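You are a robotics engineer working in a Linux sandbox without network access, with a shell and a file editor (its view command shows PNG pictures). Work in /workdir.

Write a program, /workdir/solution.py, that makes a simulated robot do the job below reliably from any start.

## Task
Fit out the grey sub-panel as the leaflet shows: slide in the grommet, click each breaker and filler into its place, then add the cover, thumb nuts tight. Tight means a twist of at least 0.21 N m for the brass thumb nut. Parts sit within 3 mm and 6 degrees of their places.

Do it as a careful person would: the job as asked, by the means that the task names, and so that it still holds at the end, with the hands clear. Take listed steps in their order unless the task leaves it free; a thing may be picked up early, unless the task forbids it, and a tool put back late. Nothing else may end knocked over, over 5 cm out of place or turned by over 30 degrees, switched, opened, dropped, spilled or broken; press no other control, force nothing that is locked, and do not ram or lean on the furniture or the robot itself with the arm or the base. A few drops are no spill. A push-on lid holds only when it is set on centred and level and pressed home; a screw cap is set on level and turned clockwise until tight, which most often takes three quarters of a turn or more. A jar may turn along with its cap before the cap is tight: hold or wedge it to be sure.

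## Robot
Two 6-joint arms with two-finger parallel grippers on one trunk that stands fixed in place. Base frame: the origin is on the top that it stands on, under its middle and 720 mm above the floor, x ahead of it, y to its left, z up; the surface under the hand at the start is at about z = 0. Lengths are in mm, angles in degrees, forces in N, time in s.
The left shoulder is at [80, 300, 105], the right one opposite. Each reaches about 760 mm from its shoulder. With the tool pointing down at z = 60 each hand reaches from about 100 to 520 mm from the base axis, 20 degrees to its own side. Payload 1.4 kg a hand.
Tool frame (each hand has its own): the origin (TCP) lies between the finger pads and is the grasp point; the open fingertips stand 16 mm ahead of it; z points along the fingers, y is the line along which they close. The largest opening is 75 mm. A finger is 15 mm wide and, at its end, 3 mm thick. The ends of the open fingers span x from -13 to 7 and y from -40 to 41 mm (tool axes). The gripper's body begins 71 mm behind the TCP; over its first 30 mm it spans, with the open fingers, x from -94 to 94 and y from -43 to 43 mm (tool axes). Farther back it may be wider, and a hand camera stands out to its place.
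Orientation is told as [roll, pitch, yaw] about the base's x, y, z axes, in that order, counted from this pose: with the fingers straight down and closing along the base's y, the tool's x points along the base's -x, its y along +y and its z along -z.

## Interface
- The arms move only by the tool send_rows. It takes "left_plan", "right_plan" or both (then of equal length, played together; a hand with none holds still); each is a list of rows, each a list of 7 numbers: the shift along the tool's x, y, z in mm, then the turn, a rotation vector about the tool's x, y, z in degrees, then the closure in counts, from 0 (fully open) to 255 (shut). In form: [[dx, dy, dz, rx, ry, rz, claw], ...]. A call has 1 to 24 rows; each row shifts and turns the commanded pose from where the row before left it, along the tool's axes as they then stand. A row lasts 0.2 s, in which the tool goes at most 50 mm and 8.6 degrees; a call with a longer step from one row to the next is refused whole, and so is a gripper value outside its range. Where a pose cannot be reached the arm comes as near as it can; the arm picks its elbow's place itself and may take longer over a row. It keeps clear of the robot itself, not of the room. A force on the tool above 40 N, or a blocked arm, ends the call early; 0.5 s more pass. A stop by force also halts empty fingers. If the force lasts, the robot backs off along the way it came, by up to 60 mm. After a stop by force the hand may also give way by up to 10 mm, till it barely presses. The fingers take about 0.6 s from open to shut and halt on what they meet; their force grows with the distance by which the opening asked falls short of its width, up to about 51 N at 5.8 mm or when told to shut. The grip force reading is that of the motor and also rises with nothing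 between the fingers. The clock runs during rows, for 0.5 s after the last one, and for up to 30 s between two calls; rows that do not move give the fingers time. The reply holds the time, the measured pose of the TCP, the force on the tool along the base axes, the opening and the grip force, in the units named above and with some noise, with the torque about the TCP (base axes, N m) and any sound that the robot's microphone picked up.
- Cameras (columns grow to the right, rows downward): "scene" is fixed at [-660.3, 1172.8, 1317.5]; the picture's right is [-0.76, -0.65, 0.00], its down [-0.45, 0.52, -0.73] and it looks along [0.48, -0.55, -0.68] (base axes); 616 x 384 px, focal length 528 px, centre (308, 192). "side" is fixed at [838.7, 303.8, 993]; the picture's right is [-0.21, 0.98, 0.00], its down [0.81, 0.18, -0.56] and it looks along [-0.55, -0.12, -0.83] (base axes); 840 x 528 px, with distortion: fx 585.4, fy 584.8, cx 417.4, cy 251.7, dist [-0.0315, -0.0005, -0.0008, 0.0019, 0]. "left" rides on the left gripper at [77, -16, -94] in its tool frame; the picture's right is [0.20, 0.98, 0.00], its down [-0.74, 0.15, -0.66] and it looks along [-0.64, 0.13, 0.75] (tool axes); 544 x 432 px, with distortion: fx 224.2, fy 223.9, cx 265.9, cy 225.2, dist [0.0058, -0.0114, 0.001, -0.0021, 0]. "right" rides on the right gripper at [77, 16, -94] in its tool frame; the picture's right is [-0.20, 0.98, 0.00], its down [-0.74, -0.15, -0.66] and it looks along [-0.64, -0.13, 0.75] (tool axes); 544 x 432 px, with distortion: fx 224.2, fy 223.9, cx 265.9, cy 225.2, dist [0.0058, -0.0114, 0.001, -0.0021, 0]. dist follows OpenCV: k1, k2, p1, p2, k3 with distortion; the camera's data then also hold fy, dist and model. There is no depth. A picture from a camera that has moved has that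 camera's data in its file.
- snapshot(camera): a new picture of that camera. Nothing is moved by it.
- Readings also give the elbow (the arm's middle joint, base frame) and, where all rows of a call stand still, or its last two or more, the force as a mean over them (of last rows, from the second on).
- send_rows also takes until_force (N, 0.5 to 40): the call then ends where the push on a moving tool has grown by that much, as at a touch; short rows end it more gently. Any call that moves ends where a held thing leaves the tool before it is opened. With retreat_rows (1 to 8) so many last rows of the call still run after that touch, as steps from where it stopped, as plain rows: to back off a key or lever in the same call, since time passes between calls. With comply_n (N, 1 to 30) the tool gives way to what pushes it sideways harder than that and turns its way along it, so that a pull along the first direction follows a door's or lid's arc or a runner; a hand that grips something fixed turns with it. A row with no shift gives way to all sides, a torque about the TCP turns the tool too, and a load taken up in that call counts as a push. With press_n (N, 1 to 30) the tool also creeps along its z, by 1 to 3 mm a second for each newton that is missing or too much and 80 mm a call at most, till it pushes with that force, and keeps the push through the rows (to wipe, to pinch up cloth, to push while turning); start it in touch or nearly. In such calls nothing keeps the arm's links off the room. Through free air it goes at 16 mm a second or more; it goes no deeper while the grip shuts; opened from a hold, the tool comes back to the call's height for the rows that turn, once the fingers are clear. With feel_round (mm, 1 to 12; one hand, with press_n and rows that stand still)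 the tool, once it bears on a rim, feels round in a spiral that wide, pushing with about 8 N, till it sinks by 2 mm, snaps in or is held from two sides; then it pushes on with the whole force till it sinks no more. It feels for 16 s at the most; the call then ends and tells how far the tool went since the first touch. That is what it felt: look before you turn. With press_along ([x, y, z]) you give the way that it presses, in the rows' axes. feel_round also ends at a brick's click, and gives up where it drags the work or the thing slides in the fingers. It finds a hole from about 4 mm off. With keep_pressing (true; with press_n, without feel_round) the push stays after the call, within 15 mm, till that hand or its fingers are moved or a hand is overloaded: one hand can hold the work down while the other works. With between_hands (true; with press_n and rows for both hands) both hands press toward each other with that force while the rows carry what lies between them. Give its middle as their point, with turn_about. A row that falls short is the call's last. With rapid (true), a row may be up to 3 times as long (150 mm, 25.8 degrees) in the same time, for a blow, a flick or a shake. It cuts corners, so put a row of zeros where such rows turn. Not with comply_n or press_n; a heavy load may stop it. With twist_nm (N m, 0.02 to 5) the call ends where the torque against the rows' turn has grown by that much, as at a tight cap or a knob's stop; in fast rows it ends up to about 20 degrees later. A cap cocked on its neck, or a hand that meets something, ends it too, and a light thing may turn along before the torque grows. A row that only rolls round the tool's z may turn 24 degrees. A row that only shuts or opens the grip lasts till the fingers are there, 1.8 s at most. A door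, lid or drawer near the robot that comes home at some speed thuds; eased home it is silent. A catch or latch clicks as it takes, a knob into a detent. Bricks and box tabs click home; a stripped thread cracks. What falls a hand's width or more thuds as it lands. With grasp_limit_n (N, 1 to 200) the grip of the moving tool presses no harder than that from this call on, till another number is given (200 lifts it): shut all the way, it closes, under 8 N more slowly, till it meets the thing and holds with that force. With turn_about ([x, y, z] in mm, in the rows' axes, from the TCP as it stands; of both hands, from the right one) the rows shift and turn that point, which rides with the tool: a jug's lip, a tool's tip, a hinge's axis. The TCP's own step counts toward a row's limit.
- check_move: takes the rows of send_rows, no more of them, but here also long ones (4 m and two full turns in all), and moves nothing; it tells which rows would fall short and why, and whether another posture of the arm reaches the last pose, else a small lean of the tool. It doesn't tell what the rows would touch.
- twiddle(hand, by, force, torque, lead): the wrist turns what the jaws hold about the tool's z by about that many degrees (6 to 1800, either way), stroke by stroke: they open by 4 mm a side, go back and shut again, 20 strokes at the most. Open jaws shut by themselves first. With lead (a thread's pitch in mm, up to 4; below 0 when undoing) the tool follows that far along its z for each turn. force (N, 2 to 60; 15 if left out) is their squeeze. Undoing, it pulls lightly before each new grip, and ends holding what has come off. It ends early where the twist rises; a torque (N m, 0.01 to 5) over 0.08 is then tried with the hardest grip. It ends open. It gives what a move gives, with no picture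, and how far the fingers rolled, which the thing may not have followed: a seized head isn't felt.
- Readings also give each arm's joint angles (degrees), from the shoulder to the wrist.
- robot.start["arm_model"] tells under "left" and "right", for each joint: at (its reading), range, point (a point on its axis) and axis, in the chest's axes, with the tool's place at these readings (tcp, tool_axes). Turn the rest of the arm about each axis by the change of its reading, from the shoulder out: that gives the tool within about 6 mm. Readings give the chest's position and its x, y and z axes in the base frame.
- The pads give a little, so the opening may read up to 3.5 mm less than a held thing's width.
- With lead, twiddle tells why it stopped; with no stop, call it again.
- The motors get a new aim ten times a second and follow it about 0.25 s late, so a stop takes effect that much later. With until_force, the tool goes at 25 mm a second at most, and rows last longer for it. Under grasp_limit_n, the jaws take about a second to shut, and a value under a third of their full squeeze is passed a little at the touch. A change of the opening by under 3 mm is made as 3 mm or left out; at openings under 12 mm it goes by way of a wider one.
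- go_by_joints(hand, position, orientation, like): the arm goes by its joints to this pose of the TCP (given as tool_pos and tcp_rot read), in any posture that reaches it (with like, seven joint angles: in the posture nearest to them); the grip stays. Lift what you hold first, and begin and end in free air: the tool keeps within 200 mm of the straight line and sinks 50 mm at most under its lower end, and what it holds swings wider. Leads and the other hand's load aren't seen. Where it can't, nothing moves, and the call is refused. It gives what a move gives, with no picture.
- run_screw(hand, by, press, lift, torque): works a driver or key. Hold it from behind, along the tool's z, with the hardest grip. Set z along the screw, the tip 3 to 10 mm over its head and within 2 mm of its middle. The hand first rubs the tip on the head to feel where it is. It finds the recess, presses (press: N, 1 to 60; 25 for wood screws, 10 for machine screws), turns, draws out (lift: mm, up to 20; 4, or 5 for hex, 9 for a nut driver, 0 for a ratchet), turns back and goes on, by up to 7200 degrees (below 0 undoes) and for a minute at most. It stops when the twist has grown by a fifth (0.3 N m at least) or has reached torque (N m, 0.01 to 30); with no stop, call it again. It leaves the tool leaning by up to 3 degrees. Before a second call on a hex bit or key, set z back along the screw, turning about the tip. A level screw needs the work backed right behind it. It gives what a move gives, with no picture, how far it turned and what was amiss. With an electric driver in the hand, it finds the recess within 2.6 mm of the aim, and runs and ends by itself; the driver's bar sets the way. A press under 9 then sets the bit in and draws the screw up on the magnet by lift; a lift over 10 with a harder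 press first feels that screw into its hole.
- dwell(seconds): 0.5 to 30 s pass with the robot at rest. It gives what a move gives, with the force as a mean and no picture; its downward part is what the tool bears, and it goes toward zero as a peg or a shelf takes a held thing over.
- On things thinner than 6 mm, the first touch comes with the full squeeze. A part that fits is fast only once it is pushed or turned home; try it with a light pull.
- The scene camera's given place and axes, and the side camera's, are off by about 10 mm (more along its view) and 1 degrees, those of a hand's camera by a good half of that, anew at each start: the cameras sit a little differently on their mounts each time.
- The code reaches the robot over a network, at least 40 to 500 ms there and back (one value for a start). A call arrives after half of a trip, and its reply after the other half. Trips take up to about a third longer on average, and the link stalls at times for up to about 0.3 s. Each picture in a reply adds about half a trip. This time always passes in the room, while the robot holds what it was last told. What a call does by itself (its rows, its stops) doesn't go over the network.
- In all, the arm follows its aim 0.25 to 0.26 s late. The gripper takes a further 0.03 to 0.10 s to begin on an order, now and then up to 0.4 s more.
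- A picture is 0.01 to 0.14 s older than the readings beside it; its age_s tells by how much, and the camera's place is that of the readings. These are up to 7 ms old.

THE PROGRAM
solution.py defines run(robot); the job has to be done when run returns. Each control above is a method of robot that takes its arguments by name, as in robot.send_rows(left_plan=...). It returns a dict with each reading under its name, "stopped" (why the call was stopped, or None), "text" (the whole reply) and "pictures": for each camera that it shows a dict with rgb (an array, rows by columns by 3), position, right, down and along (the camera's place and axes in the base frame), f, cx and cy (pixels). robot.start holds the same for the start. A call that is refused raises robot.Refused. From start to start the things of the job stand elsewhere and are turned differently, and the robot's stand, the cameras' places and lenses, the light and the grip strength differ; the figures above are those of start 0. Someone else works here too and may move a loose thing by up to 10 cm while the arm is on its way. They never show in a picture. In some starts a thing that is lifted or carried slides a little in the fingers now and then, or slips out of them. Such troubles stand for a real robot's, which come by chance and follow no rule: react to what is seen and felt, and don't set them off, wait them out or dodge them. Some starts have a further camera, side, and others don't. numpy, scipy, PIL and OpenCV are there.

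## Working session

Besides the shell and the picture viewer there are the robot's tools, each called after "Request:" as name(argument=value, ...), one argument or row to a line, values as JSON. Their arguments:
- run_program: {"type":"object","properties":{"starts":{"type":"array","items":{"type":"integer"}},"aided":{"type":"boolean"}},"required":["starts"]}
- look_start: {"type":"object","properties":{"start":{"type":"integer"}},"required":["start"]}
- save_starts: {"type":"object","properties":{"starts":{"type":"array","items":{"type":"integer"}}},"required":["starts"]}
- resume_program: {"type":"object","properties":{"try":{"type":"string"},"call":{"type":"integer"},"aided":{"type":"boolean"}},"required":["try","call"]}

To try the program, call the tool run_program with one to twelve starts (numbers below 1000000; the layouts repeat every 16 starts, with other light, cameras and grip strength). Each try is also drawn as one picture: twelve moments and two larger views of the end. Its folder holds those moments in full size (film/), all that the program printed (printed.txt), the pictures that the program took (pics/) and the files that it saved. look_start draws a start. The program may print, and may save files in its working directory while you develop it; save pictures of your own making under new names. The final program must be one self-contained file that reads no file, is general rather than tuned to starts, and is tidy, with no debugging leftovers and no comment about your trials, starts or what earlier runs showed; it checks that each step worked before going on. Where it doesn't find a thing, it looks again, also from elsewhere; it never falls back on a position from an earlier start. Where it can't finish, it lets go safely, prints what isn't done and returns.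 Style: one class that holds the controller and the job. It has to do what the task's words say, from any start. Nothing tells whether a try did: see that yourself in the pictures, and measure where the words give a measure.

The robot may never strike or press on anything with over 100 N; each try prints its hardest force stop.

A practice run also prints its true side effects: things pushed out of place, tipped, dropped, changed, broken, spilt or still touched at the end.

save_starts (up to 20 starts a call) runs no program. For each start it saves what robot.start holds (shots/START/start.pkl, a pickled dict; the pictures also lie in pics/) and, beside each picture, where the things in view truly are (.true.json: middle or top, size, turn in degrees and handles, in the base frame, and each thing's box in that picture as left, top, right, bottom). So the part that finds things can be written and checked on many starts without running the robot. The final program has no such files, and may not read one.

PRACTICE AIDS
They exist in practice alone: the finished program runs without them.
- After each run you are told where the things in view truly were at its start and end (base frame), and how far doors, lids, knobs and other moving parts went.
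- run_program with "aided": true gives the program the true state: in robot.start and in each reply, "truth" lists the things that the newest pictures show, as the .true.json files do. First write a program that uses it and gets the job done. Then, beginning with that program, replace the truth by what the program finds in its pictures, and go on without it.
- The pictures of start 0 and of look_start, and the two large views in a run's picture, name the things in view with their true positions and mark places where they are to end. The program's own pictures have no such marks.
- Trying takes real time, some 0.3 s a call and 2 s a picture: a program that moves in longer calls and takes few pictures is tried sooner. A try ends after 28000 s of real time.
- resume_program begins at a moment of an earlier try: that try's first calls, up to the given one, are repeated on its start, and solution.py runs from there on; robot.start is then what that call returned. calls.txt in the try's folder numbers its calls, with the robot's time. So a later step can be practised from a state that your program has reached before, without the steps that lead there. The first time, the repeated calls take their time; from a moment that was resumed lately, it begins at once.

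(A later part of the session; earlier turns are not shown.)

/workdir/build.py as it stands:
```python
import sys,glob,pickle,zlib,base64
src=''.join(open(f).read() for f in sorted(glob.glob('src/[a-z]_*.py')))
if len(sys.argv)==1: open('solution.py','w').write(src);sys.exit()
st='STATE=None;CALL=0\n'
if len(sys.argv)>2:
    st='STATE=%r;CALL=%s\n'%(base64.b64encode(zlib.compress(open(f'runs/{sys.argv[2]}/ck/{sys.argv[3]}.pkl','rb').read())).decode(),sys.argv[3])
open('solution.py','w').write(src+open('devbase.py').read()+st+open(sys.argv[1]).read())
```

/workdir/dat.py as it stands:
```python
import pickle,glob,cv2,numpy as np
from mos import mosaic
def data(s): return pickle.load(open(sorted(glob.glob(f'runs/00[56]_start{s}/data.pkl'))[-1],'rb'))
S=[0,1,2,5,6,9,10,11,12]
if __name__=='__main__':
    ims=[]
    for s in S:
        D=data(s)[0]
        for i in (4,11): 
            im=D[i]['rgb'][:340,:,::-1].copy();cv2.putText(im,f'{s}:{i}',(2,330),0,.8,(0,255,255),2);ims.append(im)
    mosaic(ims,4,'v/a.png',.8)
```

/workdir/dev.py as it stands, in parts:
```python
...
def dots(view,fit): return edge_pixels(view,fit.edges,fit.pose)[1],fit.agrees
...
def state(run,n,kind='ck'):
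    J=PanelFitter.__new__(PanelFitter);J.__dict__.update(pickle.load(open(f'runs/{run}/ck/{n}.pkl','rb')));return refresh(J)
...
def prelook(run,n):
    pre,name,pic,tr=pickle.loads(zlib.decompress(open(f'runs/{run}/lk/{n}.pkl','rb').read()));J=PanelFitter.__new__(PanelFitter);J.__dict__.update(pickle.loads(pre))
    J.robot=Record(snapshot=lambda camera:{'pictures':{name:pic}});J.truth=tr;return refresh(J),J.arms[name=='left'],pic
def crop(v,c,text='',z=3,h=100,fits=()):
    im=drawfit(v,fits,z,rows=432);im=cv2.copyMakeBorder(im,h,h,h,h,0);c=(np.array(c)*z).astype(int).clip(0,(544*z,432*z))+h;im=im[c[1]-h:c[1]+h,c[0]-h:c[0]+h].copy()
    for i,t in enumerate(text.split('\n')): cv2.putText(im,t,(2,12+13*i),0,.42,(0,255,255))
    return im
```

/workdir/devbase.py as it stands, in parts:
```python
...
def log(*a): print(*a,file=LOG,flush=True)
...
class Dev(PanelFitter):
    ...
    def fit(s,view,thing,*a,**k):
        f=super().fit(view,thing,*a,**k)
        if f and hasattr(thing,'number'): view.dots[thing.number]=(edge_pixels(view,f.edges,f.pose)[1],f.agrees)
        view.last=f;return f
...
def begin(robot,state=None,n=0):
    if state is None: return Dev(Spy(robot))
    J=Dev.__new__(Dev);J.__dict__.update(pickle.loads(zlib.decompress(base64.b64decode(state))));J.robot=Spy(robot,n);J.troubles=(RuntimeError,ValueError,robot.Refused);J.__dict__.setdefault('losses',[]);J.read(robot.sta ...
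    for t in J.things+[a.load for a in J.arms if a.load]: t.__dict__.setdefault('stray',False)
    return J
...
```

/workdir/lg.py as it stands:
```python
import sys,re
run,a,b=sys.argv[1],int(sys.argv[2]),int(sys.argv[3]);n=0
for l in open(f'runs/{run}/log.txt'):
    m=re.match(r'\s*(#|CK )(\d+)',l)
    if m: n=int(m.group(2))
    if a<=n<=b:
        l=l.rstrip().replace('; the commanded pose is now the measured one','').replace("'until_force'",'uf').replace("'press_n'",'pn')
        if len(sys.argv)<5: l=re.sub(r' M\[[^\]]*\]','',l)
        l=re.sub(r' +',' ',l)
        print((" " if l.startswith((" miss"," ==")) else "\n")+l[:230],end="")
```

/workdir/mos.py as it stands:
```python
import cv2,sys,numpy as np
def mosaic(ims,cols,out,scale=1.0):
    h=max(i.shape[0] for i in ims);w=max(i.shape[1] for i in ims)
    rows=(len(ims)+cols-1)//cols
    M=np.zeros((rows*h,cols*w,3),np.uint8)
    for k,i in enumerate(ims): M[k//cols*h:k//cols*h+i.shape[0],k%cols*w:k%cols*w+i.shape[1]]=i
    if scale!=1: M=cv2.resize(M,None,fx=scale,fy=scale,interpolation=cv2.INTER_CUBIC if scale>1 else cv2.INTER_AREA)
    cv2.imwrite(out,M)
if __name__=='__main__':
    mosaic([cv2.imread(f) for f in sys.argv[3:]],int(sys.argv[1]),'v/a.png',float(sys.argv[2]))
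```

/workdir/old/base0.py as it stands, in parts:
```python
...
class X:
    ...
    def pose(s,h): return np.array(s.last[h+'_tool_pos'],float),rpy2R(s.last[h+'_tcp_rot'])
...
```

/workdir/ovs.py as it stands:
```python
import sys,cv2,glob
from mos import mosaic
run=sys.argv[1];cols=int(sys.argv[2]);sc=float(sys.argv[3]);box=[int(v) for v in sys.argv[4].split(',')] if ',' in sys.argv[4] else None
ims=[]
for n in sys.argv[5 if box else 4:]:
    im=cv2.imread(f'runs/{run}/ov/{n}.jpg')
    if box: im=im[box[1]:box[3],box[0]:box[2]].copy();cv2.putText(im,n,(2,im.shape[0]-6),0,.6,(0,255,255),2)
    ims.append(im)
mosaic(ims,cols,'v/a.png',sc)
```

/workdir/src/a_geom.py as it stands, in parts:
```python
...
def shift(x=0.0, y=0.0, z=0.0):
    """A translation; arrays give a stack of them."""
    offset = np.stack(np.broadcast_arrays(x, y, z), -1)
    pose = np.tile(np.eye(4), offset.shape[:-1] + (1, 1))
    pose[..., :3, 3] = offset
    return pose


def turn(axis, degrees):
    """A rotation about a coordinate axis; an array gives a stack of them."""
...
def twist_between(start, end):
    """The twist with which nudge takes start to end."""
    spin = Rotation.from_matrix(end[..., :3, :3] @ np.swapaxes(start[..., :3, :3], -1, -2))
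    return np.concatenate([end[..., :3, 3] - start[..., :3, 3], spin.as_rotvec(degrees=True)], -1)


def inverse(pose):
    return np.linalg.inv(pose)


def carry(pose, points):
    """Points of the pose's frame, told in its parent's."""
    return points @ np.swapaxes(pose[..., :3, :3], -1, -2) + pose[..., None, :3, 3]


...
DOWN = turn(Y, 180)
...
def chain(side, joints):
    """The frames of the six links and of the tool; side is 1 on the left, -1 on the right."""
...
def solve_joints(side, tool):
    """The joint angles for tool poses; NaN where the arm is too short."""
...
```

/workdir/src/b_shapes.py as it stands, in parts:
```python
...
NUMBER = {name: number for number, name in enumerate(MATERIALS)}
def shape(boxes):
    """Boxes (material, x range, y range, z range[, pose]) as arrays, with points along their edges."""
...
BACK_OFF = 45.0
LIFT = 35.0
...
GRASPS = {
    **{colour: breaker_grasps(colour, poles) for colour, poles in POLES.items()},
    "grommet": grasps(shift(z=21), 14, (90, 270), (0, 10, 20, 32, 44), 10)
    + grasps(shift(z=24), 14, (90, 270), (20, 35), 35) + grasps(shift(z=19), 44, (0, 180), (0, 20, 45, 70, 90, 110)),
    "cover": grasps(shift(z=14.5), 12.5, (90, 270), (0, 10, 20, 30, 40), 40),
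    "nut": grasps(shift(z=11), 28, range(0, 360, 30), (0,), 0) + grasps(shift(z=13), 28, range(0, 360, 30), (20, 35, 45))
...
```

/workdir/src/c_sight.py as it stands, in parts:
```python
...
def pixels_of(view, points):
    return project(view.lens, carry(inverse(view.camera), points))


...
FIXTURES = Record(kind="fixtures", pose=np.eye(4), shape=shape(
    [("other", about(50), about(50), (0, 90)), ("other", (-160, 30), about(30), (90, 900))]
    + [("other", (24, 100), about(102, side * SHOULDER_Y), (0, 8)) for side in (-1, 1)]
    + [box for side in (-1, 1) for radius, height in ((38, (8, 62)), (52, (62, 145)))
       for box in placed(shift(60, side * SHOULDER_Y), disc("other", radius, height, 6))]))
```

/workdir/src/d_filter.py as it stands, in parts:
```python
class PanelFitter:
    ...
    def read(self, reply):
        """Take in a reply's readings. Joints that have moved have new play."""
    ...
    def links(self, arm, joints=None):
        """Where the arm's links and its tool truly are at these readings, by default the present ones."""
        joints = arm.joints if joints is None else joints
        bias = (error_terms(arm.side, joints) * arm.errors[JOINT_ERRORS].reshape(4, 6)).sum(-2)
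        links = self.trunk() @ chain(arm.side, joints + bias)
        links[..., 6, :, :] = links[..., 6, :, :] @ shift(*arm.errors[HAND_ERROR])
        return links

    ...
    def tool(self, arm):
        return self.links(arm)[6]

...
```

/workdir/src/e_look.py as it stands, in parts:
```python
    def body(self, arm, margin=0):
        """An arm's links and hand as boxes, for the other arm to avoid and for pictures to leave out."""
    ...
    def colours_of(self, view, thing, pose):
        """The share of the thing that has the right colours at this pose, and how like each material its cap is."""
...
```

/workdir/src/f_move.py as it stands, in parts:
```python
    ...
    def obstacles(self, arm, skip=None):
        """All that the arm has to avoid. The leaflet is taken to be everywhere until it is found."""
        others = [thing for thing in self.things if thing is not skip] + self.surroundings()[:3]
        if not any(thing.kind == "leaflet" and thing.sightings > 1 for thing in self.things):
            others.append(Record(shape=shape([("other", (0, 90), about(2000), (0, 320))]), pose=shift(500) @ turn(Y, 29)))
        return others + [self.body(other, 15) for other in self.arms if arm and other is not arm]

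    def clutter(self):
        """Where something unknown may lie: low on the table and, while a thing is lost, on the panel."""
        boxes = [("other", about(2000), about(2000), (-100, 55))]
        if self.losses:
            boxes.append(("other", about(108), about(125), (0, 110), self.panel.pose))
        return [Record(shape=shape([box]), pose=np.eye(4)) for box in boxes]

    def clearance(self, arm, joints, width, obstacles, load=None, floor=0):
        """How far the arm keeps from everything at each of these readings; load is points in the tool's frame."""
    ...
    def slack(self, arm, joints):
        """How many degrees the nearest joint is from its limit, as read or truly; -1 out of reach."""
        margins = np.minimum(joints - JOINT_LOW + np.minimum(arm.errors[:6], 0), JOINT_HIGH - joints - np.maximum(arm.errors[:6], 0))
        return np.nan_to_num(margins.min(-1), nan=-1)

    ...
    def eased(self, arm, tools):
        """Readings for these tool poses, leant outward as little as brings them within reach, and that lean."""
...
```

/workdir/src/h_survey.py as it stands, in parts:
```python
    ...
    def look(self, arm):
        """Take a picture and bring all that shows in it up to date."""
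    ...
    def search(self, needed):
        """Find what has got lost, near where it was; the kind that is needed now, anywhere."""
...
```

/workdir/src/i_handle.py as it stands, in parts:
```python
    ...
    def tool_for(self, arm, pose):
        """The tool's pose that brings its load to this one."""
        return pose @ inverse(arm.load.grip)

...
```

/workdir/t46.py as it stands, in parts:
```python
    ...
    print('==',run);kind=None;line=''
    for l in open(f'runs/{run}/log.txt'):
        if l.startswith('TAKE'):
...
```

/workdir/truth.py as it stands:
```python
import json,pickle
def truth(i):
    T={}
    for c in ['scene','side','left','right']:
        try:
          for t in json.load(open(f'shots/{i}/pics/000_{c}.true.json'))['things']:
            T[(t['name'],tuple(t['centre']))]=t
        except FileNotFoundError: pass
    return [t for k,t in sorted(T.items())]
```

```bash
cd /workdir && export OMP_NUM_THREADS=1 OPENBLAS_NUM_THREADS=1 && python3 lg.py 027_start12 270 308 | grep -v "^ *File\|^ *self\|^ *~\|^CK\|ERR no clear" | cut -c1-420 | head -48 | grep -v "look r $"; python3 ovs.py 027_start12 4 0.4 279 281 283 285 287 289 291 293 2>/dev/null || ls runs/027_start12/ov | sort -n | tail -16 | tr '\n' ' '
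```

```text
 #270 r 2 t521 F[0.1, 0.0, 0.7] w74.8  miss [ 0.2 0.6 0.9 0.2 0. -0.1]
 #271 r 5 {uf: 20} t524 F[0.7, 0.4, 1.2] w74.8  miss [ 0.6 1. 1.3 -0.2 -0.4 -0.3]
 #272 look r yel36:0.65/0.9
 #273 r 2 t525 F[0.1, -1.1, 0.8] w74.8  miss [-1. -1.1 0. -0.1 0.1 0.1]
 #274 r 2 t526 F[0.3, -0.1, 1.3] w74.8  miss [-0.1 -0.3 0.2 -0.1 0.1 0.2]
 #275 r 3 t528 F[0.1, -0.6, 1.0] w57.6
 #276 r 5 t530 F[-0.4, 0.2, -2.2] w57.6  miss [-0. -0.2 -4.7 0.1 0.1 -0.1]
 #277 r 23 t533 F[-0.9, -1.1, 0.1] w0.0 stopped in row 12 (right hand): the held thing left the tool
ERR the yellow has slipped out of the fingers
 #278 r 3 {uf: 25} t535 F[0.4, -1.2, -0.5] w0.0  miss [-0.4 -0.4 -0.8 0.2 0.1 -0.2]
 #279 r 7 t538 F[-0.3, 0.0, 0.2] w75.2
 #280 look r whi32:0.83/0.7 blu96:0.86/0.2 whi95:0.86/0.9 red29:0.68/1.4 blu92:0.78/1.9
 #281 r 6 t542 F[-0.1, 0.6, 1.2] w75.2
 #282 look r whi32:0.63/1.3 blu96:0.79/1.7 whi95:0.81/1.7 yel108:0.84/1.5
 #283 r 6 t546 F[0.1, -1.5, 2.2] w75.2
 #284 look r whi95:0.95/0.1 blu92:0.78/0.2 whi108:0.82/0.7 blu96:0.73/0.3 whi32:0.77/0.7
 #285 r 8 t551 F[-0.4, -1.4, 0.8] w75.2
 #286 look r pan28:0.61/0.6 whi32:0.59/0.2 blu96:0.79/0.6 whi108:0.77/1.1 red29:0.58/0.3 yel101:0.76/0.5 whi95:0.80/0.7
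 #287 r 4 t555 F[0.5, 0.2, -0.6] w75.2
 #288 look r pan28:0.63/0.7 whi32:0.71/0.3 whi108:0.90/0.5 red29:0.65/0.7 yel101:0.70/0.5 yel60:0.72/0.7
 #289 r 6 t558 F[0.2, 1.5, -1.0] w75.2
 #290 look r whi108:0.94/0.2 whi32:0.78/0.4 blu96:0.74/0.2 whi95:0.85/0.6 blu92:0.68/0.9
 #291 r 6 t562 F[-0.4, 0.4, -0.5] w75.2
 #292 look r whi108:0.74/0.7 blu96:0.68/0.7 whi95:0.82/0.7 blu92:0.73/0.8
 #293 r 9 t567 F[-0.3, -0.5, 1.3] w75.2
 #294 look r whi108:0.71/0.3 blu92:0.95/0.6 whi32:0.72/0.5 whi95:0.78/0.3 blu96:0.68/0.3
STRAY? yellow [ 166. -417. 45.] [280, 282, 284, 286, 288, 290, 292, 294] truth [((149.0, -210.0, 12.0), 90), ((173.0, -453.0, 12.0), 90)]
 STRAY= [ -29. -276. 33.] tilt 145 colour 0.1 edges 0.1 showing 0.2 gap 1.2 [ -20. -291. 58. -155. 26. -14.]
 #295 r 24 t581 F[0.6, 2.0, 0.0] w75.2
 #296 r 3 t582 F[0.7, 0.6, 0.8] w75.2
 #297 look r yel109:0.07/0.7!
 #298 r 10 t589 F[-0.8, -0.2, -0.4] w75.2
 #299 look r yel110:0.33/0.7!
 #300 r 18 t597 F[0.1, -1.0, -0.8] w75.2
 #301 look r pan28:0.52/1.5 yel60:0.80/0.1 yel101:0.73/0.3 cov70:0.73/0.5
 #302 r 24 t603 F[2.0, 0.5, 0.2] w75.2
 #303 r 3 t605 F[-0.5, 0.1, 1.7] w75.2
 #304 look r
 #305 r 24 t612 F[-1.1, -0.4, 0.5] w75.2
 STRAY= [ 11. -356. 42.] tilt 57 colour 0.1 edges 0.4 showing 0.7 gap -0.9 [ 19. -380. 25. 39. -46. -120.]
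 entered False
 #306 look r
 #307 r 24 t624 F[-0.7, 0.0, 2.0] w75.2
 #308 r 18 t625 F[0.8, -0.4, -2.9] w75.2 right hand out of reach, approached as far as the arm can: row 6 (row 6: the arm can't take that pose from this posture; short by 20.0 mm and 4.0 degrees)
Traceback (most recent call last):
264.jpg 269.jpg 272.jpg 280.jpg 282.jpg 284.jpg 286.jpg 288.jpg 290.jpg 292.jpg 294.jpg 297.jpg 299.jpg 301.jpg 304.jpg 306.jpg 
```

```bash
cd /workdir && export OMP_NUM_THREADS=1 OPENBLAS_NUM_THREADS=1 && cat > t55.py <<'EOF'
from dev import *
def P(p): 
    T=shift(*p[:3]);T[:3,:3]=Rotation.from_euler('xyz',p[3:],degrees=True).as_matrix();return T
import re
def why(J,a,q,w,blind):
    load=carry(a.load.grip,a.load.shape.hull) if a.load else None
    print('   ',q.round(),J.links(a,q)[6,:3,3].round(),'own %.0f'%J.clearance(a,q[None],w,[],load,floor=-999)[0],[(getattr(o,'kind','box%d'%o.shape.half[0,2]),round(c)) for o in J.obstacles(a)+J.clutter()*blind if (c:=J.clearance(a,q[None],w,[o],load,floor=-999)[0])<20])
cases=[]
for s,n in((3,375),(4,510),(6,946),(8,488),(8,491),(14,641)):
    run='027_start%d'%s;J=state(run,n);L=open(f'runs/{run}/log.txt').read();i=L.index('ERR no clear',L.index('#%d '%n));tk=L[L.rindex('TAKE',0,i):].split('\n')[0];print(s,n,tk[:150],'working',J.working.name)
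    a=J.arms['left' in L[i:i+40]]
    why(J,a,a.joints,75,True)
    if a is not J.working or L.rindex('TAKE',0,i)<L.rindex('CK',0,i): print('  other');continue
    v=[np.array(x.split(),float) for x in re.findall(r'\[([^\]]*)\]',tk)]
    if a.load: g=J.eased(a,shift(z=LIFT if 'False' in tk else 72)@J.tool_for(a,P(v[1])))[0];w=a.width
    else:
        t=[t for t in J.things if tk.split()[1]==t.kind+str(t.number)][0];h=GRASPS[t.kind][t.failures[-1][1]];g=J.eased(a,t.pose@h.tool@shift(z=-BACK_OFF))[0];w=h.opening
    why(J,a,g,w,False);cases.append((run,n,a.name,g,w))
pickle.dump(cases,open('routes.pkl','wb'))
EOF
python3 t55.py
```

```text
3 375 TAKE white76 left tilt 16 w 58 at [ 302. -146.    0.    0.    0.   96.] -> [338.  83.  14.   0.   0.   1.] last True cost 13 working left
    [-89.  -9. -16.  -7.  -2.  -5.] [  62. -574.  298.] own 40 [('arm', 1)]
  other
4 510 TAKE white80 right tilt 180 w 54 at [ 138.  108.   12.   90.    0. -127.] -> [ 113. -167.   12.   90.    0.  177.] last False cost 30 working right
    [ 89. -13. -13.  -6.   2.   5.] [ 72. 564. 309.] own 40 [('box450', 12), ('arm', 1)]
  other
6 946 TAKE blue114 right tilt 45 w 58 at [ 246. -186.   12.   90.    0. -114.] -> [ 137. -143.    0.    0.    0. -105.] last False cost 18 working right
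    [ 64. -18.  47. -28. -14.  92.] [ 212. -169.   66.] own 40 [('box77', -7)]
    [  73.  -15.   48.  -24.  -44. -101.] [ 183. -158.   51.] own 40 [('fixtures', 16)]
8 488 TAKE blue60 right tilt 45 w 58 at [136.  64.  12.  90.   0.   4.] -> [ 115. -108.    0.    0.    0. -119.] last False cost 19 working right
    [-95. -20.  18. -12.  -0.   0.] [  32. -497.  176.] own 40 []
    [ 67. -16.  54. -78.  21.  15.] [141.  -5.  51.] own 40 [('panel', 16)]
8 491 TAKE blue60 right tilt 45 w 58 at [136.  64.  12.  90.   0.   4.] -> [275. -95.   0.   0.   0.  87.] last False cost 24 working right
    [-95. -20.  18. -12.  -0.   0.] [  32. -497.  176.] own 40 []
    [ 67. -16.  54. -78.  21.  15.] [141.  -5.  51.] own 40 [('panel', 16)]
14 641 TAKE blue2 left tilt 75 w 58 at [106.  37.  12.  90.  -0. 120.] -> [197. -71.  12.  90.   0. -81.] last False cost 29 working left
    [-74.  -1.  30. -33. -13. -76.] [131.  52.  53.] own 40 [('panel', 16), ('fixtures', 18), ('box77', -24)]
    [-73.  27.  -5. -25.  16.  82.] [169. -75.  56.] own 40 []
```

```bash
cd /workdir && python3 lg.py 027_start15 352 392 | cut -c1-230 | grep -v "look" | head -44; grep -B4 "ERR the fingers do not get" runs/027_start{1,13}/log.txt -h | grep -v "^--" | cut -c1-200
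```

```text
 #352 l 3 t811 F[0.1, -0.1, 0.8] w68.5
 #353 l 7 t813 F[1.0, 0.0, 0.3] w68.5  miss [-1.7 -0.4 -3.5 -1.7 -1.8 0.2]
CK 354 advance 5 white missing [] t813 cpu 104
 #355 check True
TAKE white94 right tilt 45 w 58 at [ 48. -97. 12. 90. 0. 56.] -> [ 139. -60. 0. 0. 0. -150.] last False cost 23
 #356 l 4 {uf: 25} t820 F[4.1, -1.9, 0.8] w68.5  miss [-0.2 0.2 -0.2 -1.8 -2.3 0.3]
 #357 l 24 t826 F[0.4, 1.3, 1.7] w75.1
 #358 l 3 t828 F[0.7, 0.8, 0.2] w75.1
 #359 r 24 t833 F[-0.8, -0.3, 0.5] w75.1
 #360 r 13 t836 F[1.2, 0.2, 0.2] w75.1 right hand out of reach, approached as far as the arm can: row 11 (row 11: the arm would meet the robot's body; short by 11.0 mm and 4.0 degrees)
 #362 r 7 t838 F[0.8, -1.0, -0.1] w75.1 right hand out of reach, approached as far as the arm can: row 1 (row 1: the arm would meet the robot's body; short by 5.0 mm and 2.0 degrees)  miss [ 30.3 -15.3 8.9 -4. -0.3 -10.2]
 #363 r 9 {uf: 20} t840 F[0.4, 0.3, -0.3] w75.1 right hand out of reach, approached as far as the arm can: row 1 (row 1: the arm would meet the robot's body; short by 8.0 mm and 1.0 degrees)  miss [ 50.3 -28.6 33. -4. -0.3 -10.2]
 #365 r 9 t841 F[0.6, -1.0, -1.2] w75.1 right hand out of reach, approached as far as the arm can: row 1 (row 1: the arm would meet the robot's body; short by 9.0 mm and 1.0 degrees)  miss [ 52.4 -29.6 35.1 -3.9 -0.4 -10.2]
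 #366 r 9 t842 F[0.9, 0.2, 0.1] w75.1 right hand out of reach, approached as far as the arm can: row 1 (row 1: the arm would meet the robot's body; short by 8.0 mm and 1.0 degrees)  miss [ 52.4 -29.6 35.1 -3.9 -0.4 -10.2]
 #367 r 9 t844 F[-0.2, -0.7, 0.4] w75.1 right hand out of reach, approached as far as the arm can: row 1 (row 1: the arm would meet the robot's body; short by 9.0 mm and 1.0 degrees)  miss [ 52.4 -29.6 35.1 -3.9 -0.4 -10.2]
ERR the fingers do not get to the white
CK 367 tidy t844 cpu 107
 #368 r 3 {uf: 25} t846 F[-0.1, -0.3, 0.1] w75.1  miss [-0.2 -0.4 -1.5 -0. 0. -0.1]
 #369 r 3 {uf: 25} t848 F[-0.4, -0.6, -0.4] w75.1  miss [-0.4 -0.4 -0.4 -0. -0. 0.1]
CK 369 advance 5 white missing [] t848 cpu 107
 #370 check True
TAKE white94 right tilt 45 w 58 at [ 47. -97. 12. 90. 0. 56.] -> [ 162. -71. 0. 0. 0. -137.] last False cost 26
 #371 r 3 t854 F[0.7, 0.4, 0.0] w75.1
 #373 r 2 t856 F[0.8, -1.6, -0.1] w75.1 right hand out of reach, approached as far as the arm can: row 1 (row 1: the arm would meet the robot's body; short by 12.0 mm and 1.0 degrees)  miss [ 7.3 -1.5 10.6 0.5 -0.5 -0.4]
 #374 r 7 {uf: 20} t857 F[1.1, -1.2, 0.5] w75.1 right hand out of reach, approached as far as the arm can: row 1 (row 1: the arm would meet the robot's body; short by 7.0 mm and 0.0 degrees)  miss [ 26.7 -15.5 33.8 0.3 -0.4 -0.4]
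 #376 r 7 t859 F[1.1, 0.4, 0.8] w75.1 right hand out of reach, approached as far as the arm can: row 1 (row 1: the arm would meet the robot's body; short by 8.0 mm and 0.0 degrees)  miss [ 28.5 -16.9 35.7 0.3 -0.4 -0.4]
 #377 r 7 t860 F[1.1, 0.0, 0.5] w75.1 right hand out of reach, approached as far as the arm can: row 1 (row 1: the arm would meet the robot's body; short by 8.0 mm and 0.0 degrees)  miss [ 28.5 -16.9 35.7 0.3 -0.4 -0.4]
 #378 r 7 t861 F[1.5, -0.1, 0.8] w75.1 right hand out of reach, approached as far as the arm can: row 1 (row 1: the arm would meet the robot's body; short by 8.0 mm and 0.0 degrees)  miss [ 28.4 -16.8 35.8 0.3 -0.4 -0.4]
ERR the fingers do not get to the white
CK 378 tidy t861 cpu 111
 #379 r 3 {uf: 25} t863 F[-0.3, -1.0, -1.1] w75.1  miss [-0.9 -1.1 -1.4 -0.2 0.1 0. ]
CK 379 advance 5 white missing [] t863 cpu 111
 #380 check True
 #381 check True
 #382 check True
 #383 check True
TAKE white94 right tilt 45 w 58 at [ 47. -97. 12. 90. 0. 56.] -> [ 178. -81. 0. 0. 0. -145.] last False cost 30
 #384 r 2 t874 F[-0.1, -0.3, 0.9] w75.1
 #386 r 2 t876 F[0.8, 0.7, 0.8] w75.1 right hand out of reach, approached as far as the arm can: row 1 (row 1: the arm would meet the robot's body; short by 12.0 mm and 0.0 degrees)  miss [ 5.8 -1.6 10.4 0.3 -0. 0.1]
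 #387 r 7 {uf: 20} t877 F[0.9, 0.3, 0.2] w75.1 right hand out of reach, approached as far as the arm can: row 1 (row 1: the arm would meet the robot's body; short by 7.0 mm and 0.0 degrees)  miss [ 25.8 -14.9 34.3 0.3 -0. 0.1]
 #389 r 7 t879 F[-0.5, 0.3, 0.7] w75.1 right hand out of reach, approached as far as the arm can: row 1 (row 1: the arm would meet the robot's body; short by 8.0 mm and 0.0 degrees)  miss [ 27.5 -16.2 36.4 0.3 -0.1 0.2]
 #390 r 7 t880 F[0.1, 0.2, 0.0] w75.1 right hand out of reach, approached as far as the arm can: row 1 (row 1: the arm would meet the robot's body; short by 8.0 mm and 0.0 degrees)  miss [ 27.4 -16.3 36.3 0.2 -0. 0.2]
 #391 r 7 t881 F[0.0, -0.6, 1.1] w75.1 right hand out of reach, approached as far as the arm can: row 1 (row 1: the arm would meet the robot's body; short by 8.0 mm and 0.0 degrees)  miss [ 27.4 -16.3 36.3 0.2 -0. 0.2]
  #165 r 4  t281 F[0.4, 0.0, -0.1] M[-0.02, 0.0, 0.05] w74.7 right hand out of reach, approached as far as the arm can: row 1 (row 1: the arm would meet the robot's body; short by 13.0 mm and 0.0 degr
     miss [ 0.5  1.2 40.1  0.2 -0.2 -0.4]
  #166 r 4  t282 F[0.6, -0.3, 0.4] M[0.03, -0.03, -0.01] w74.7 right hand out of reach, approached as far as the arm can: row 1 (row 1: the arm would meet the robot's body; short by 13.0 mm and 0.0 de
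     miss [ 0.5  1.2 40.1  0.2 -0.2 -0.4]
ERR the fingers do not get to the yellow 
  #293 l 2  t445 F[-1.8, 2.8, 1.2] M[-0.02, 0.01, -0.04] w74.7 
     miss [ 0.8 -0.6  2.4  0.   0.1  0.3]
  #294 l 2  t446 F[0.8, -0.7, 0.2] M[0.01, -0.02, 0.01] w74.7 
     miss [-0.3  1.6 -5.2  0.5  0.3  0.2]
ERR the fingers do not get to the yellow 
```

```bash
cd /workdir && export OMP_NUM_THREADS=1 OPENBLAS_NUM_THREADS=1 && f=$(ls runs/*/probe.pkl 2>/dev/null | head -1); echo $f; grep "TAKE" runs/027_start1/log.txt | sed -n 4,6p | cut -c1-140; python3 lg.py 027_start13 284 294 | cut -c1-150; cat > x5.py <<'EOF'
def run(robot):
    J=begin(robot);rng=np.random.default_rng(1);out=[]
    while len(out)<2400:
        arm=J.arms[len(out)%4==0];now=chain(arm.side,arm.joints)[6]
        x,y,z=rng.uniform((-80,-300,10),(260,520,220));T=shift(x,y*arm.side,z)@turn(X,rng.normal()*25)@turn(Y,rng.normal()*25)@turn(Z,rng.uniform(0,360))@DOWN
        q=solve_joints(arm.side,T)
        if J.slack(arm,q)<1: continue
        c=J.clearance(arm,q[None],75,[FIXTURES])[0]
        if c<-3 or c>45 and rng.random()<.93: continue
        up=np.array([q[0],-5,-10,-40,q[4],q[5]]);way=np.r_[np.linspace(arm.joints,up,9),np.linspace(up,q,9)[1:]]
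        tools=chain(arm.side,way)[:,6];rows=twist_between(np.eye(4),inverse(tools[:-1])@tools[1:])
        try: t=robot.check_move(**{arm.name+'_plan':[[*map(float,r),0] for r in rows]})['text']
        except robot.Refused as e: t='REF '+str(e)
        out.append((arm.side,q,c,t))
    pickle.dump(out,open('probe.pkl','wb'))
EOF
python3 build.py x5.py
```

```text
TAKE green32 right tilt 8 w 58 at [ 197. -517.    0.    0.    0.   68.] -> [ 341. -112.   14.    0.    0.  179.] last True cost 10
TAKE yellow5 right tilt 180 w 61 at [ 204. -377.   12.   90.    0. -134.] -> [ 263. -377.   12.   90.    0.  -65.] last False cost 27
TAKE yellow5 right tilt 160 w 61 at [ 204. -377.   12.   90.    0. -134.] -> [ 164. -528.   12.   90.    0.  159.] last False cost 29

 #284 check False
TAKE yellow59 left tilt 8 w 58 at [ 248. -143. 0. 0. 0. -127.] -> [ 331. 155. 14. 0. 0. -180.] last True cost 11
 #285 r 15 t431 F[0.1, -0.6, -0.8] w75.0
 #286 l 24 t436 F[2.8, -0.6, 2.8] w74.7
 #287 l 11 t439 F[-2.7, 5.5, -1.1] w74.7
 #288 look l yel59:0.94/2.6 whi6:0.91/0.5 blu55:0.89/1.8 red52:0.96/0.4 blu32:0.86/0.6 whi33:0.96/0.8
 #289 l 2 t440 F[-2.0, 2.2, -0.8] w74.7  miss [-0.5 -0.3 2.3 -2.9 -1.1 0. ]
 #290 l 5 {uf: 20} t443 F[-0.1, 1.8, -0.2] w74.7  miss [ 0.5 -0.6 -0.7 -0.1 -0.2 -0.2]
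 #291 look l yel59:0.89/1.2
 #292 l 2 t444 F[-1.5, 2.7, -0.3] w74.7  miss [-0.9 0.3 -2.6 0.2 -0.1 -0.4]
 #293 l 2 t445 F[-1.8, 2.8, 1.2] w74.7  miss [ 0.8 -0.6 2.4 0. 0.1 0.3]
 #294 l 2 t446 F[0.8, -0.7, 0.2] w74.7  miss [-0.3 1.6 -5.2 0.5 0.3 0.2]
ERR the fingers do not get to the yellow
CK 294 tidy t446 cpu 42
```

Request:
run_program(
  starts=[0],
  aided=true,
)

```text
start 0: the program ran to its end; ended at 239 s after 2400 calls; force stops 0; side effects: none; picture: runs/028_start0/film.png
truly, at the start (base frame, mm): black cable grommet middle [161.0, 609.0, 17.0], turned 90.0 degrees; grey panel cover middle [289.0, 421.0, 13.0], turned 7.0 degrees; green double breaker middle [449.0, 169.0, 25.0], turned -121.0 degrees; yellow single breaker middle [396.0, -35.0, 12.0], turned 110.0 degrees; blue single breaker middle [514.0, -158.0, 12.0], turned 167.0 degrees; yellow single breaker middle [127.0, -11.0, 12.0], turned 150.0 degrees; white blank filler middle [133.0, -126.0, 12.0], turned 40.0 degrees; blue single breaker middle [400.0, -186.0, 12.0], turned 41.0 degrees; white blank filler middle [286.0, -271.0, 12.0], turned -174.0 degrees; yellow single breaker middle [276.0, -114.0, 12.0], turned 156.0 degrees; blue single breaker middle [115.0, 126.0, 12.0], turned 104.0 degrees; red double breaker middle [234.0, -368.0, 25.0], turned 114.0 degrees; brass thumb nut middle [536.0, 489.0, 9.0], turned -58.0 degrees; brass thumb nut middle [509.0, 405.0, 9.0], turned -110.0 degrees; leaflet middle [609.0, 141.0, 133.0], turned -91.0 degrees
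truly, at the end (base frame, mm): black cable grommet middle [161.0, 609.0, 17.0], turned 90.0 degrees; grey panel cover middle [289.0, 421.0, 13.0], turned 7.0 degrees; green double breaker middle [449.0, 169.0, 25.0], turned -121.0 degrees; yellow single breaker middle [396.0, -35.0, 12.0], turned 110.0 degrees; blue single breaker middle [514.0, -158.0, 12.0], turned 167.0 degrees; yellow single breaker middle [127.0, -11.0, 12.0], turned 150.0 degrees; white blank filler middle [133.0, -126.0, 12.0], turned 40.0 degrees; blue single breaker middle [400.0, -186.0, 12.0], turned 41.0 degrees; white blank filler middle [286.0, -271.0, 12.0], turned -174.0 degrees; yellow single breaker middle [276.0, -114.0, 12.0], turned 156.0 degrees; blue single breaker middle [115.0, 126.0, 12.0], turned 104.0 degrees; red double breaker middle [234.0, -368.0, 25.0], turned 114.0 degrees; brass thumb nut middle [536.0, 489.0, 9.0], turned -58.0 degrees; brass thumb nut middle [509.0, 405.0, 9.0], turned -110.0 degrees; leaflet middle [609.0, 141.0, 133.0], turned -91.0 degrees
```

```bash
cd /workdir && export OMP_NUM_THREADS=1 OPENBLAS_NUM_THREADS=1 && cat > t56.py <<'EOF'
from dev import *
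import re,collections
D=pickle.load(open('runs/028_start0/probe.pkl','rb'))
C=collections.Counter(re.sub(r'[-\d.]+','N',re.sub(r'(row \d+: [^\n;]*;[^\n;]*[;\n] ?)+','ROWS ',t))[:260] for *_,t in D)
for k,v in C.most_common(6): print(v,repr(k))
print([t for *_,t in D if 'body' in t][3][:700])
EOF
python3 t56.py
```

```text
2071 'every row is in reach'
58 'right hand would fall short: row N, N, N, N, N, N, N, N, N, N (ROWS another posture of the arm reaches the last pose)'
55 'right hand would fall short: row N (ROWS no clear posture reaches the last pose from here; it does with the tool turned by [N, N, N] degrees about the base axes)'
37 'right hand would fall short: row N, N, N, N, N, N, N, N, N (ROWS another posture of the arm reaches the last pose)'
22 'left hand would fall short: row N, N, N, N, N, N, N, N, N, N (ROWS another posture of the arm reaches the last pose)'
16 'left hand would fall short: row N (ROWS no clear posture reaches the last pose from here; it does with the tool turned by [N, N, N] degrees about the base axes)'
right hand would fall short: row 7, 8, 9, 10, 11, 12, 13, 14, 15, 16 (row 7: the arm would meet the robot's body; short by 100.0 mm and 20.0 degrees; another posture of the arm reaches the last pose)
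```

```bash
cd /workdir && export OMP_NUM_THREADS=1 OPENBLAS_NUM_THREADS=1 && cat > t56.py <<'EOF'
from dev import *
import re,collections
import matplotlib;matplotlib.use('Agg');import matplotlib.pyplot as plt
EOF
python3 t56.py 2>&1 | tail -1; cat > t56.py <<'EOF'
from dev import *
import re,collections
D=pickle.load(open('runs/028_start0/probe.pkl','rb'))
q0={-1:np.array([.3,26.4,0,0,0,0.]),1:None}
J,arm,pic=prelook('027_start1',1)
for a in J.arms: a.errors[:]=0;print(a.joints.round())
ok=[];bad=[]
for side,q,c,t in D:
    a=J.arms[side==1];up=np.array([q[0],-5,-10,-40,q[4],q[5]]);way=np.r_[np.linspace(a.joints,up,9),np.linspace(up,q,9)[1:]]
    m=re.search(r'\(row (\d+): ([^;]*); short by ([\d.]+)',t);k=int(m.group(1)) if m else 17
    ok+=[(side,w) for w in way[7:k]]
    if m: bad.append((side,way[k],m.group(2),float(m.group(3)),k))
print(collections.Counter((b[2][:40],b[4]) for b in bad).most_common(12))
pickle.dump((ok,bad),open('okbad.pkl','wb'))
parts={'trunk':[FIXTURES.shape.boxes[0]],'mast':[FIXTURES.shape.boxes[1]],'feet':FIXTURES.shape.boxes[2:]}
def rooms(L):
    out=np.zeros((len(L),4))
    for a in J.arms:
        i=np.flatnonzero([l[0]==a.side for l in L]);Q=np.array([L[j][1] for j in i])
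        for n,b in enumerate(parts.values()): out[i,n]=np.concatenate([J.clearance(a,p,75,[Record(pose=np.eye(4),shape=shape(b))],floor=-999) for p in np.array_split(Q,20)])
        out[i,3]=J.clearance(a,Q,75,[J.body(J.arms[a.side==-1])],floor=-999)
    return out
B=rooms(bad);O=rooms(ok);bad_free=B.min(1)>=30
for n,name in enumerate([*parts,'arm']):
    s=(B.argmin(1)==n)&(B.min(1)<39.9);o=(O.argmin(1)==n)&(O.min(1)<39.9);print(name,'bad',np.histogram(B[s,n],np.arange(-20,45,5))[0],'ok',np.histogram(O[o,n],np.arange(-20,45,5))[0])
for b,r in list(zip(bad,B)):
    if r.min()>25 and np.random.rand()<.2: print(b[0],b[1].round(),chain(b[0],b[1])[6,:3,3].round(),b[2][:30],b[3:],r.round())
EOF
python3 t56.py
```

```text
ModuleNotFoundError: No module named 'matplotlib'
[-62.  21.  -9. -12.  -1.  62.]
[ -0.  26. -14. -10.  -0.   0.]
[(("the arm would meet the robot's body", 7), 91), (("the arm would meet the robot's body", 16), 72), (("the arm would meet the robot's body", 8), 58), (("the arm would meet the robot's body", 6), 18), (('the arm would meet the other arm', 16), 18), (('the arm would meet the other arm', 15), 16), (('the arm would meet the other arm', 14), 12), (("the arm would meet the robot's body", 9), 9), (("the arm would meet the robot's body", 10), 9), (("the arm would meet the robot's body", 11), 8), (("the arm would meet the robot's body", 13), 5), (("the arm would meet the robot's body", 12), 5)]
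trunk bad [ 0  0  0  6 13  7  3  2  1  1  1  0] ok [  0   3   3  21  27  34  45  50  75  74  86 107]
mast bad [2 1 1 1 0 1 0 2 1 0 0 1] ok [101 116 150 252 313 319 370 325 302 324 382 332]
feet bad [ 0  0  0 11  9  7  8  2  2  1  2  1] ok [  0   0   0   8  29  29  35  29  33  56 102 136]
arm bad [8 6 5 3 1 3 2 1 0 1 0 0] ok [ 1  4 10 14 22 19 34 22 21 28 22 26]
1 [ 94.  -0.  38. -14.  -8. -86.] [ 28. 447.  43.] the arm would meet the robot's (4.0, 15) [40. 40. 36. 40.]
1 [-76.  23. -29. -47.  -6. -12.] [ 180. -215.  248.] the arm would meet the other a (18.0, 14) [40. 40. 40. 40.]
1 [-73.  45. -48. -21.   2. -61.] [ 256. -188.  141.] the arm would meet the other a (36.0, 15) [40. 40. 40. 40.]
```

```bash
cd /workdir && export OMP_NUM_THREADS=1 OPENBLAS_NUM_THREADS=1 && cat > t57.py <<'EOF'
from dev import *
from mos import mosaic
ims=[]
for n in (282,284,286,288,290,292,294):
    J,arm,pic=prelook('027_start12',n);v=J.look(arm);t=[t for t in J.things if t.number==108][0]
    cap=J.colours_of(v,t,t.pose)[1];print(n,t.kind,t.pose[:3,3].round(),t.pose[2,:3].round(),cap[[NUMBER[c] for c in('yellow','white','blue')]],t.votes[[NUMBER[c] for c in('yellow','white','blue')]])
    f=J.fit(v,t,t.pose,t.pose,np.eye(6),3);ims.append(crop(v,pixels_of(v,carry(t.pose,t.shape.middle[None]))[0],str(n),2.5,100,[dots(v,f)]))
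mosaic(ims,7,'v/a.png',1)
EOF
python3 t57.py
```

```text
282 yellow [ 148. -429.   12.] [0. 1. 0.] [0.42 0.5  0.  ] [0.42 0.5  0.  ]Traceback (most recent call last):
  File "/workdir/t57.py", line 7, in <module>
    f=J.fit(v,t,t.pose,t.pose,np.eye(6),3);ims.append(crop(v,pixels_of(v,carry(t.pose,t.shape.middle[None]))[0],str(n),2.5,100,[dots(v,f)]))
                                                      ~~~~^^^^^^^^^^^^^^^^^^^^^^^^^^^^^^^^^^^^^^^^^^^^^^^^^^^^^^^^^^^^^^^^^^^^^^^^^^^^^^^^^
  File "/workdir/dev.py", line 55, in crop
    im=drawfit(v,fits,z,rows=432);im=cv2.copyMakeBorder(im,h,h,h,h,0);c=(np.array(c)*z).astype(int).clip(0,(544*z,432*z))+h;im=im[c[1]-h:c[1]+h,c[0]-h:c[0]+h].copy()
                                                                                                                               ~~^^^^^^^^^^^^^^^^^^^^^^^^^^^^^
TypeError: slice indices must be integers or None or have an __index__ method
```

View /workdir/v/a.png

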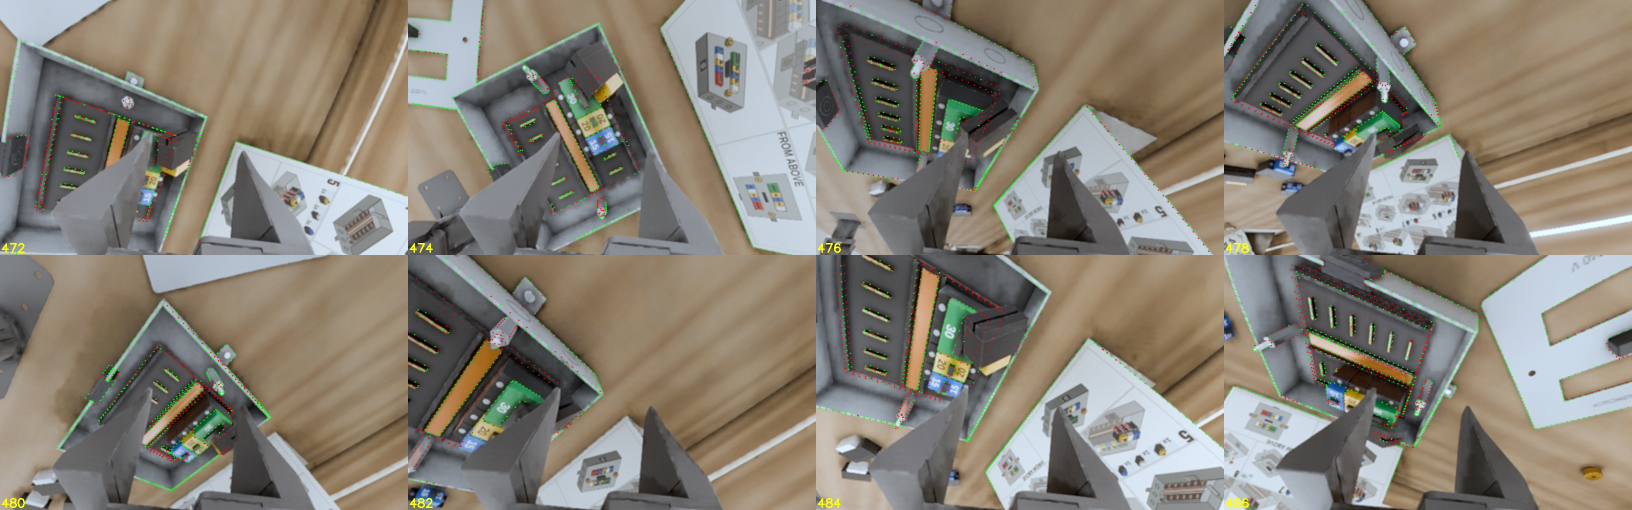

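```bash
cd /workdir && export OMP_NUM_THREADS=1 OPENBLAS_NUM_THREADS=1 && sed -i 's/str(n),2.5,100/str(n),2,80/' t57.py && python3 t57.py
```

```text
282 yellow [ 148. -429.   12.] [0. 1. 0.] [0.42 0.5  0.  ] [0.42 0.5  0.  ]
284 white [ 148. -429.   12.] [0. 1. 0.] [0.35 0.49 0.  ] [0.79 0.99 0.  ]
286 white [ 148. -429.   12.] [0. 1. 0.] [0.55 0.51 0.  ] [1.36 1.52 0.  ]
288 white [ 148. -429.   12.] [0. 1. 0.] [0.48 0.48 0.  ] [1.85 2.01 0.  ]
290 white [ 148. -429.   12.] [0. 1. 0.] [0.36 0.58 0.  ] [2.21 2.58 0.  ]
292 white [ 148. -429.   12.] [0. 1. 0.] [0.34 0.57 0.  ] [2.55 3.15 0.  ]
294 white [ 148. -429.   12.] [0. 1. 0.] [0.32 0.59 0.  ] [2.86 3.74 0.  ]
```

View /workdir/v/a.png

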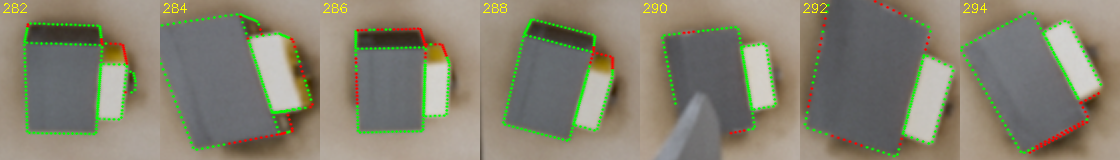

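```bash
cd /workdir && export OMP_NUM_THREADS=1 OPENBLAS_NUM_THREADS=1 && cat > t58.py <<'EOF'
from dev import *
R={'white':[],'yellow':[],'blue':[]}
for run in sorted(glob.glob('runs/02[5-7]_*')):
    seen={}
    for f in sorted(glob.glob(run+'/ck/*.pkl'),key=lambda f:int(f.split('/')[-1][:-4])):
        for t in pickle.load(open(f,'rb'))['things']:
            if t.kind in R and t.sightings>1 and t.number not in seen:
                seen[t.number]=1;v={k:t.votes[n] for k,n in NUMBER.items()};light=v['brass']-v['yellow'];dark=v['steel']-v['white'];ss=v['body']-dark;glare=v['white']-light-ss
                tot=v['other']
                if tot>0: R[t.kind].append(((v['yellow']-glare)/tot,v['blue']/tot,glare/tot,(light+ss)/tot,tot))
for k,r in R.items():
    r=np.array(r);print(k,len(r));print(np.percentile(r,[0,2,10,50,90,98,100],axis=0).T.round(2))
print(np.sort(np.array(R['white'])[:,0])[-12:],np.sort(np.array(R['yellow'])[:,0])[:12])
EOF
python3 t58.py
```

```text
white 99
[[  0.     0.     0.     0.     0.01   0.11   0.2 ]
 [  0.     0.     0.     0.     0.     0.     0.  ]
 [  0.     0.     0.01   0.05   0.37   0.49   0.65]
 [  0.27   0.33   0.41   0.82   0.91   0.94   0.94]
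 [  1.1    1.37   1.79   6.03  20.39 105.76 111.41]]
yellow 181
[[ 0.26  0.41  0.7   0.93  0.98  1.    1.  ]
 [ 0.    0.    0.    0.    0.    0.    0.  ]
 [ 0.    0.    0.    0.    0.14  0.34  0.51]
 [ 0.    0.    0.    0.    0.02  0.08  0.18]
 [ 0.71  1.5   2.22  6.75 17.52 26.09 46.09]]
blue 155
[[ 0.    0.    0.    0.    0.    0.    0.  ]
 [ 0.72  0.84  0.9   0.96  0.98  1.    1.  ]
 [ 0.    0.    0.    0.    0.    0.    0.  ]
 [ 0.    0.    0.    0.01  0.04  0.07  0.16]
 [ 0.73  1.17  1.57  6.59 22.86 59.13 75.4 ]]
[0.01 0.01 0.01 0.01 0.01 0.01 0.01 0.01 0.01 0.11 0.16 0.2 ] [0.26 0.34 0.36 0.39 0.42 0.43 0.49 0.53 0.55 0.56 0.57 0.57]
```

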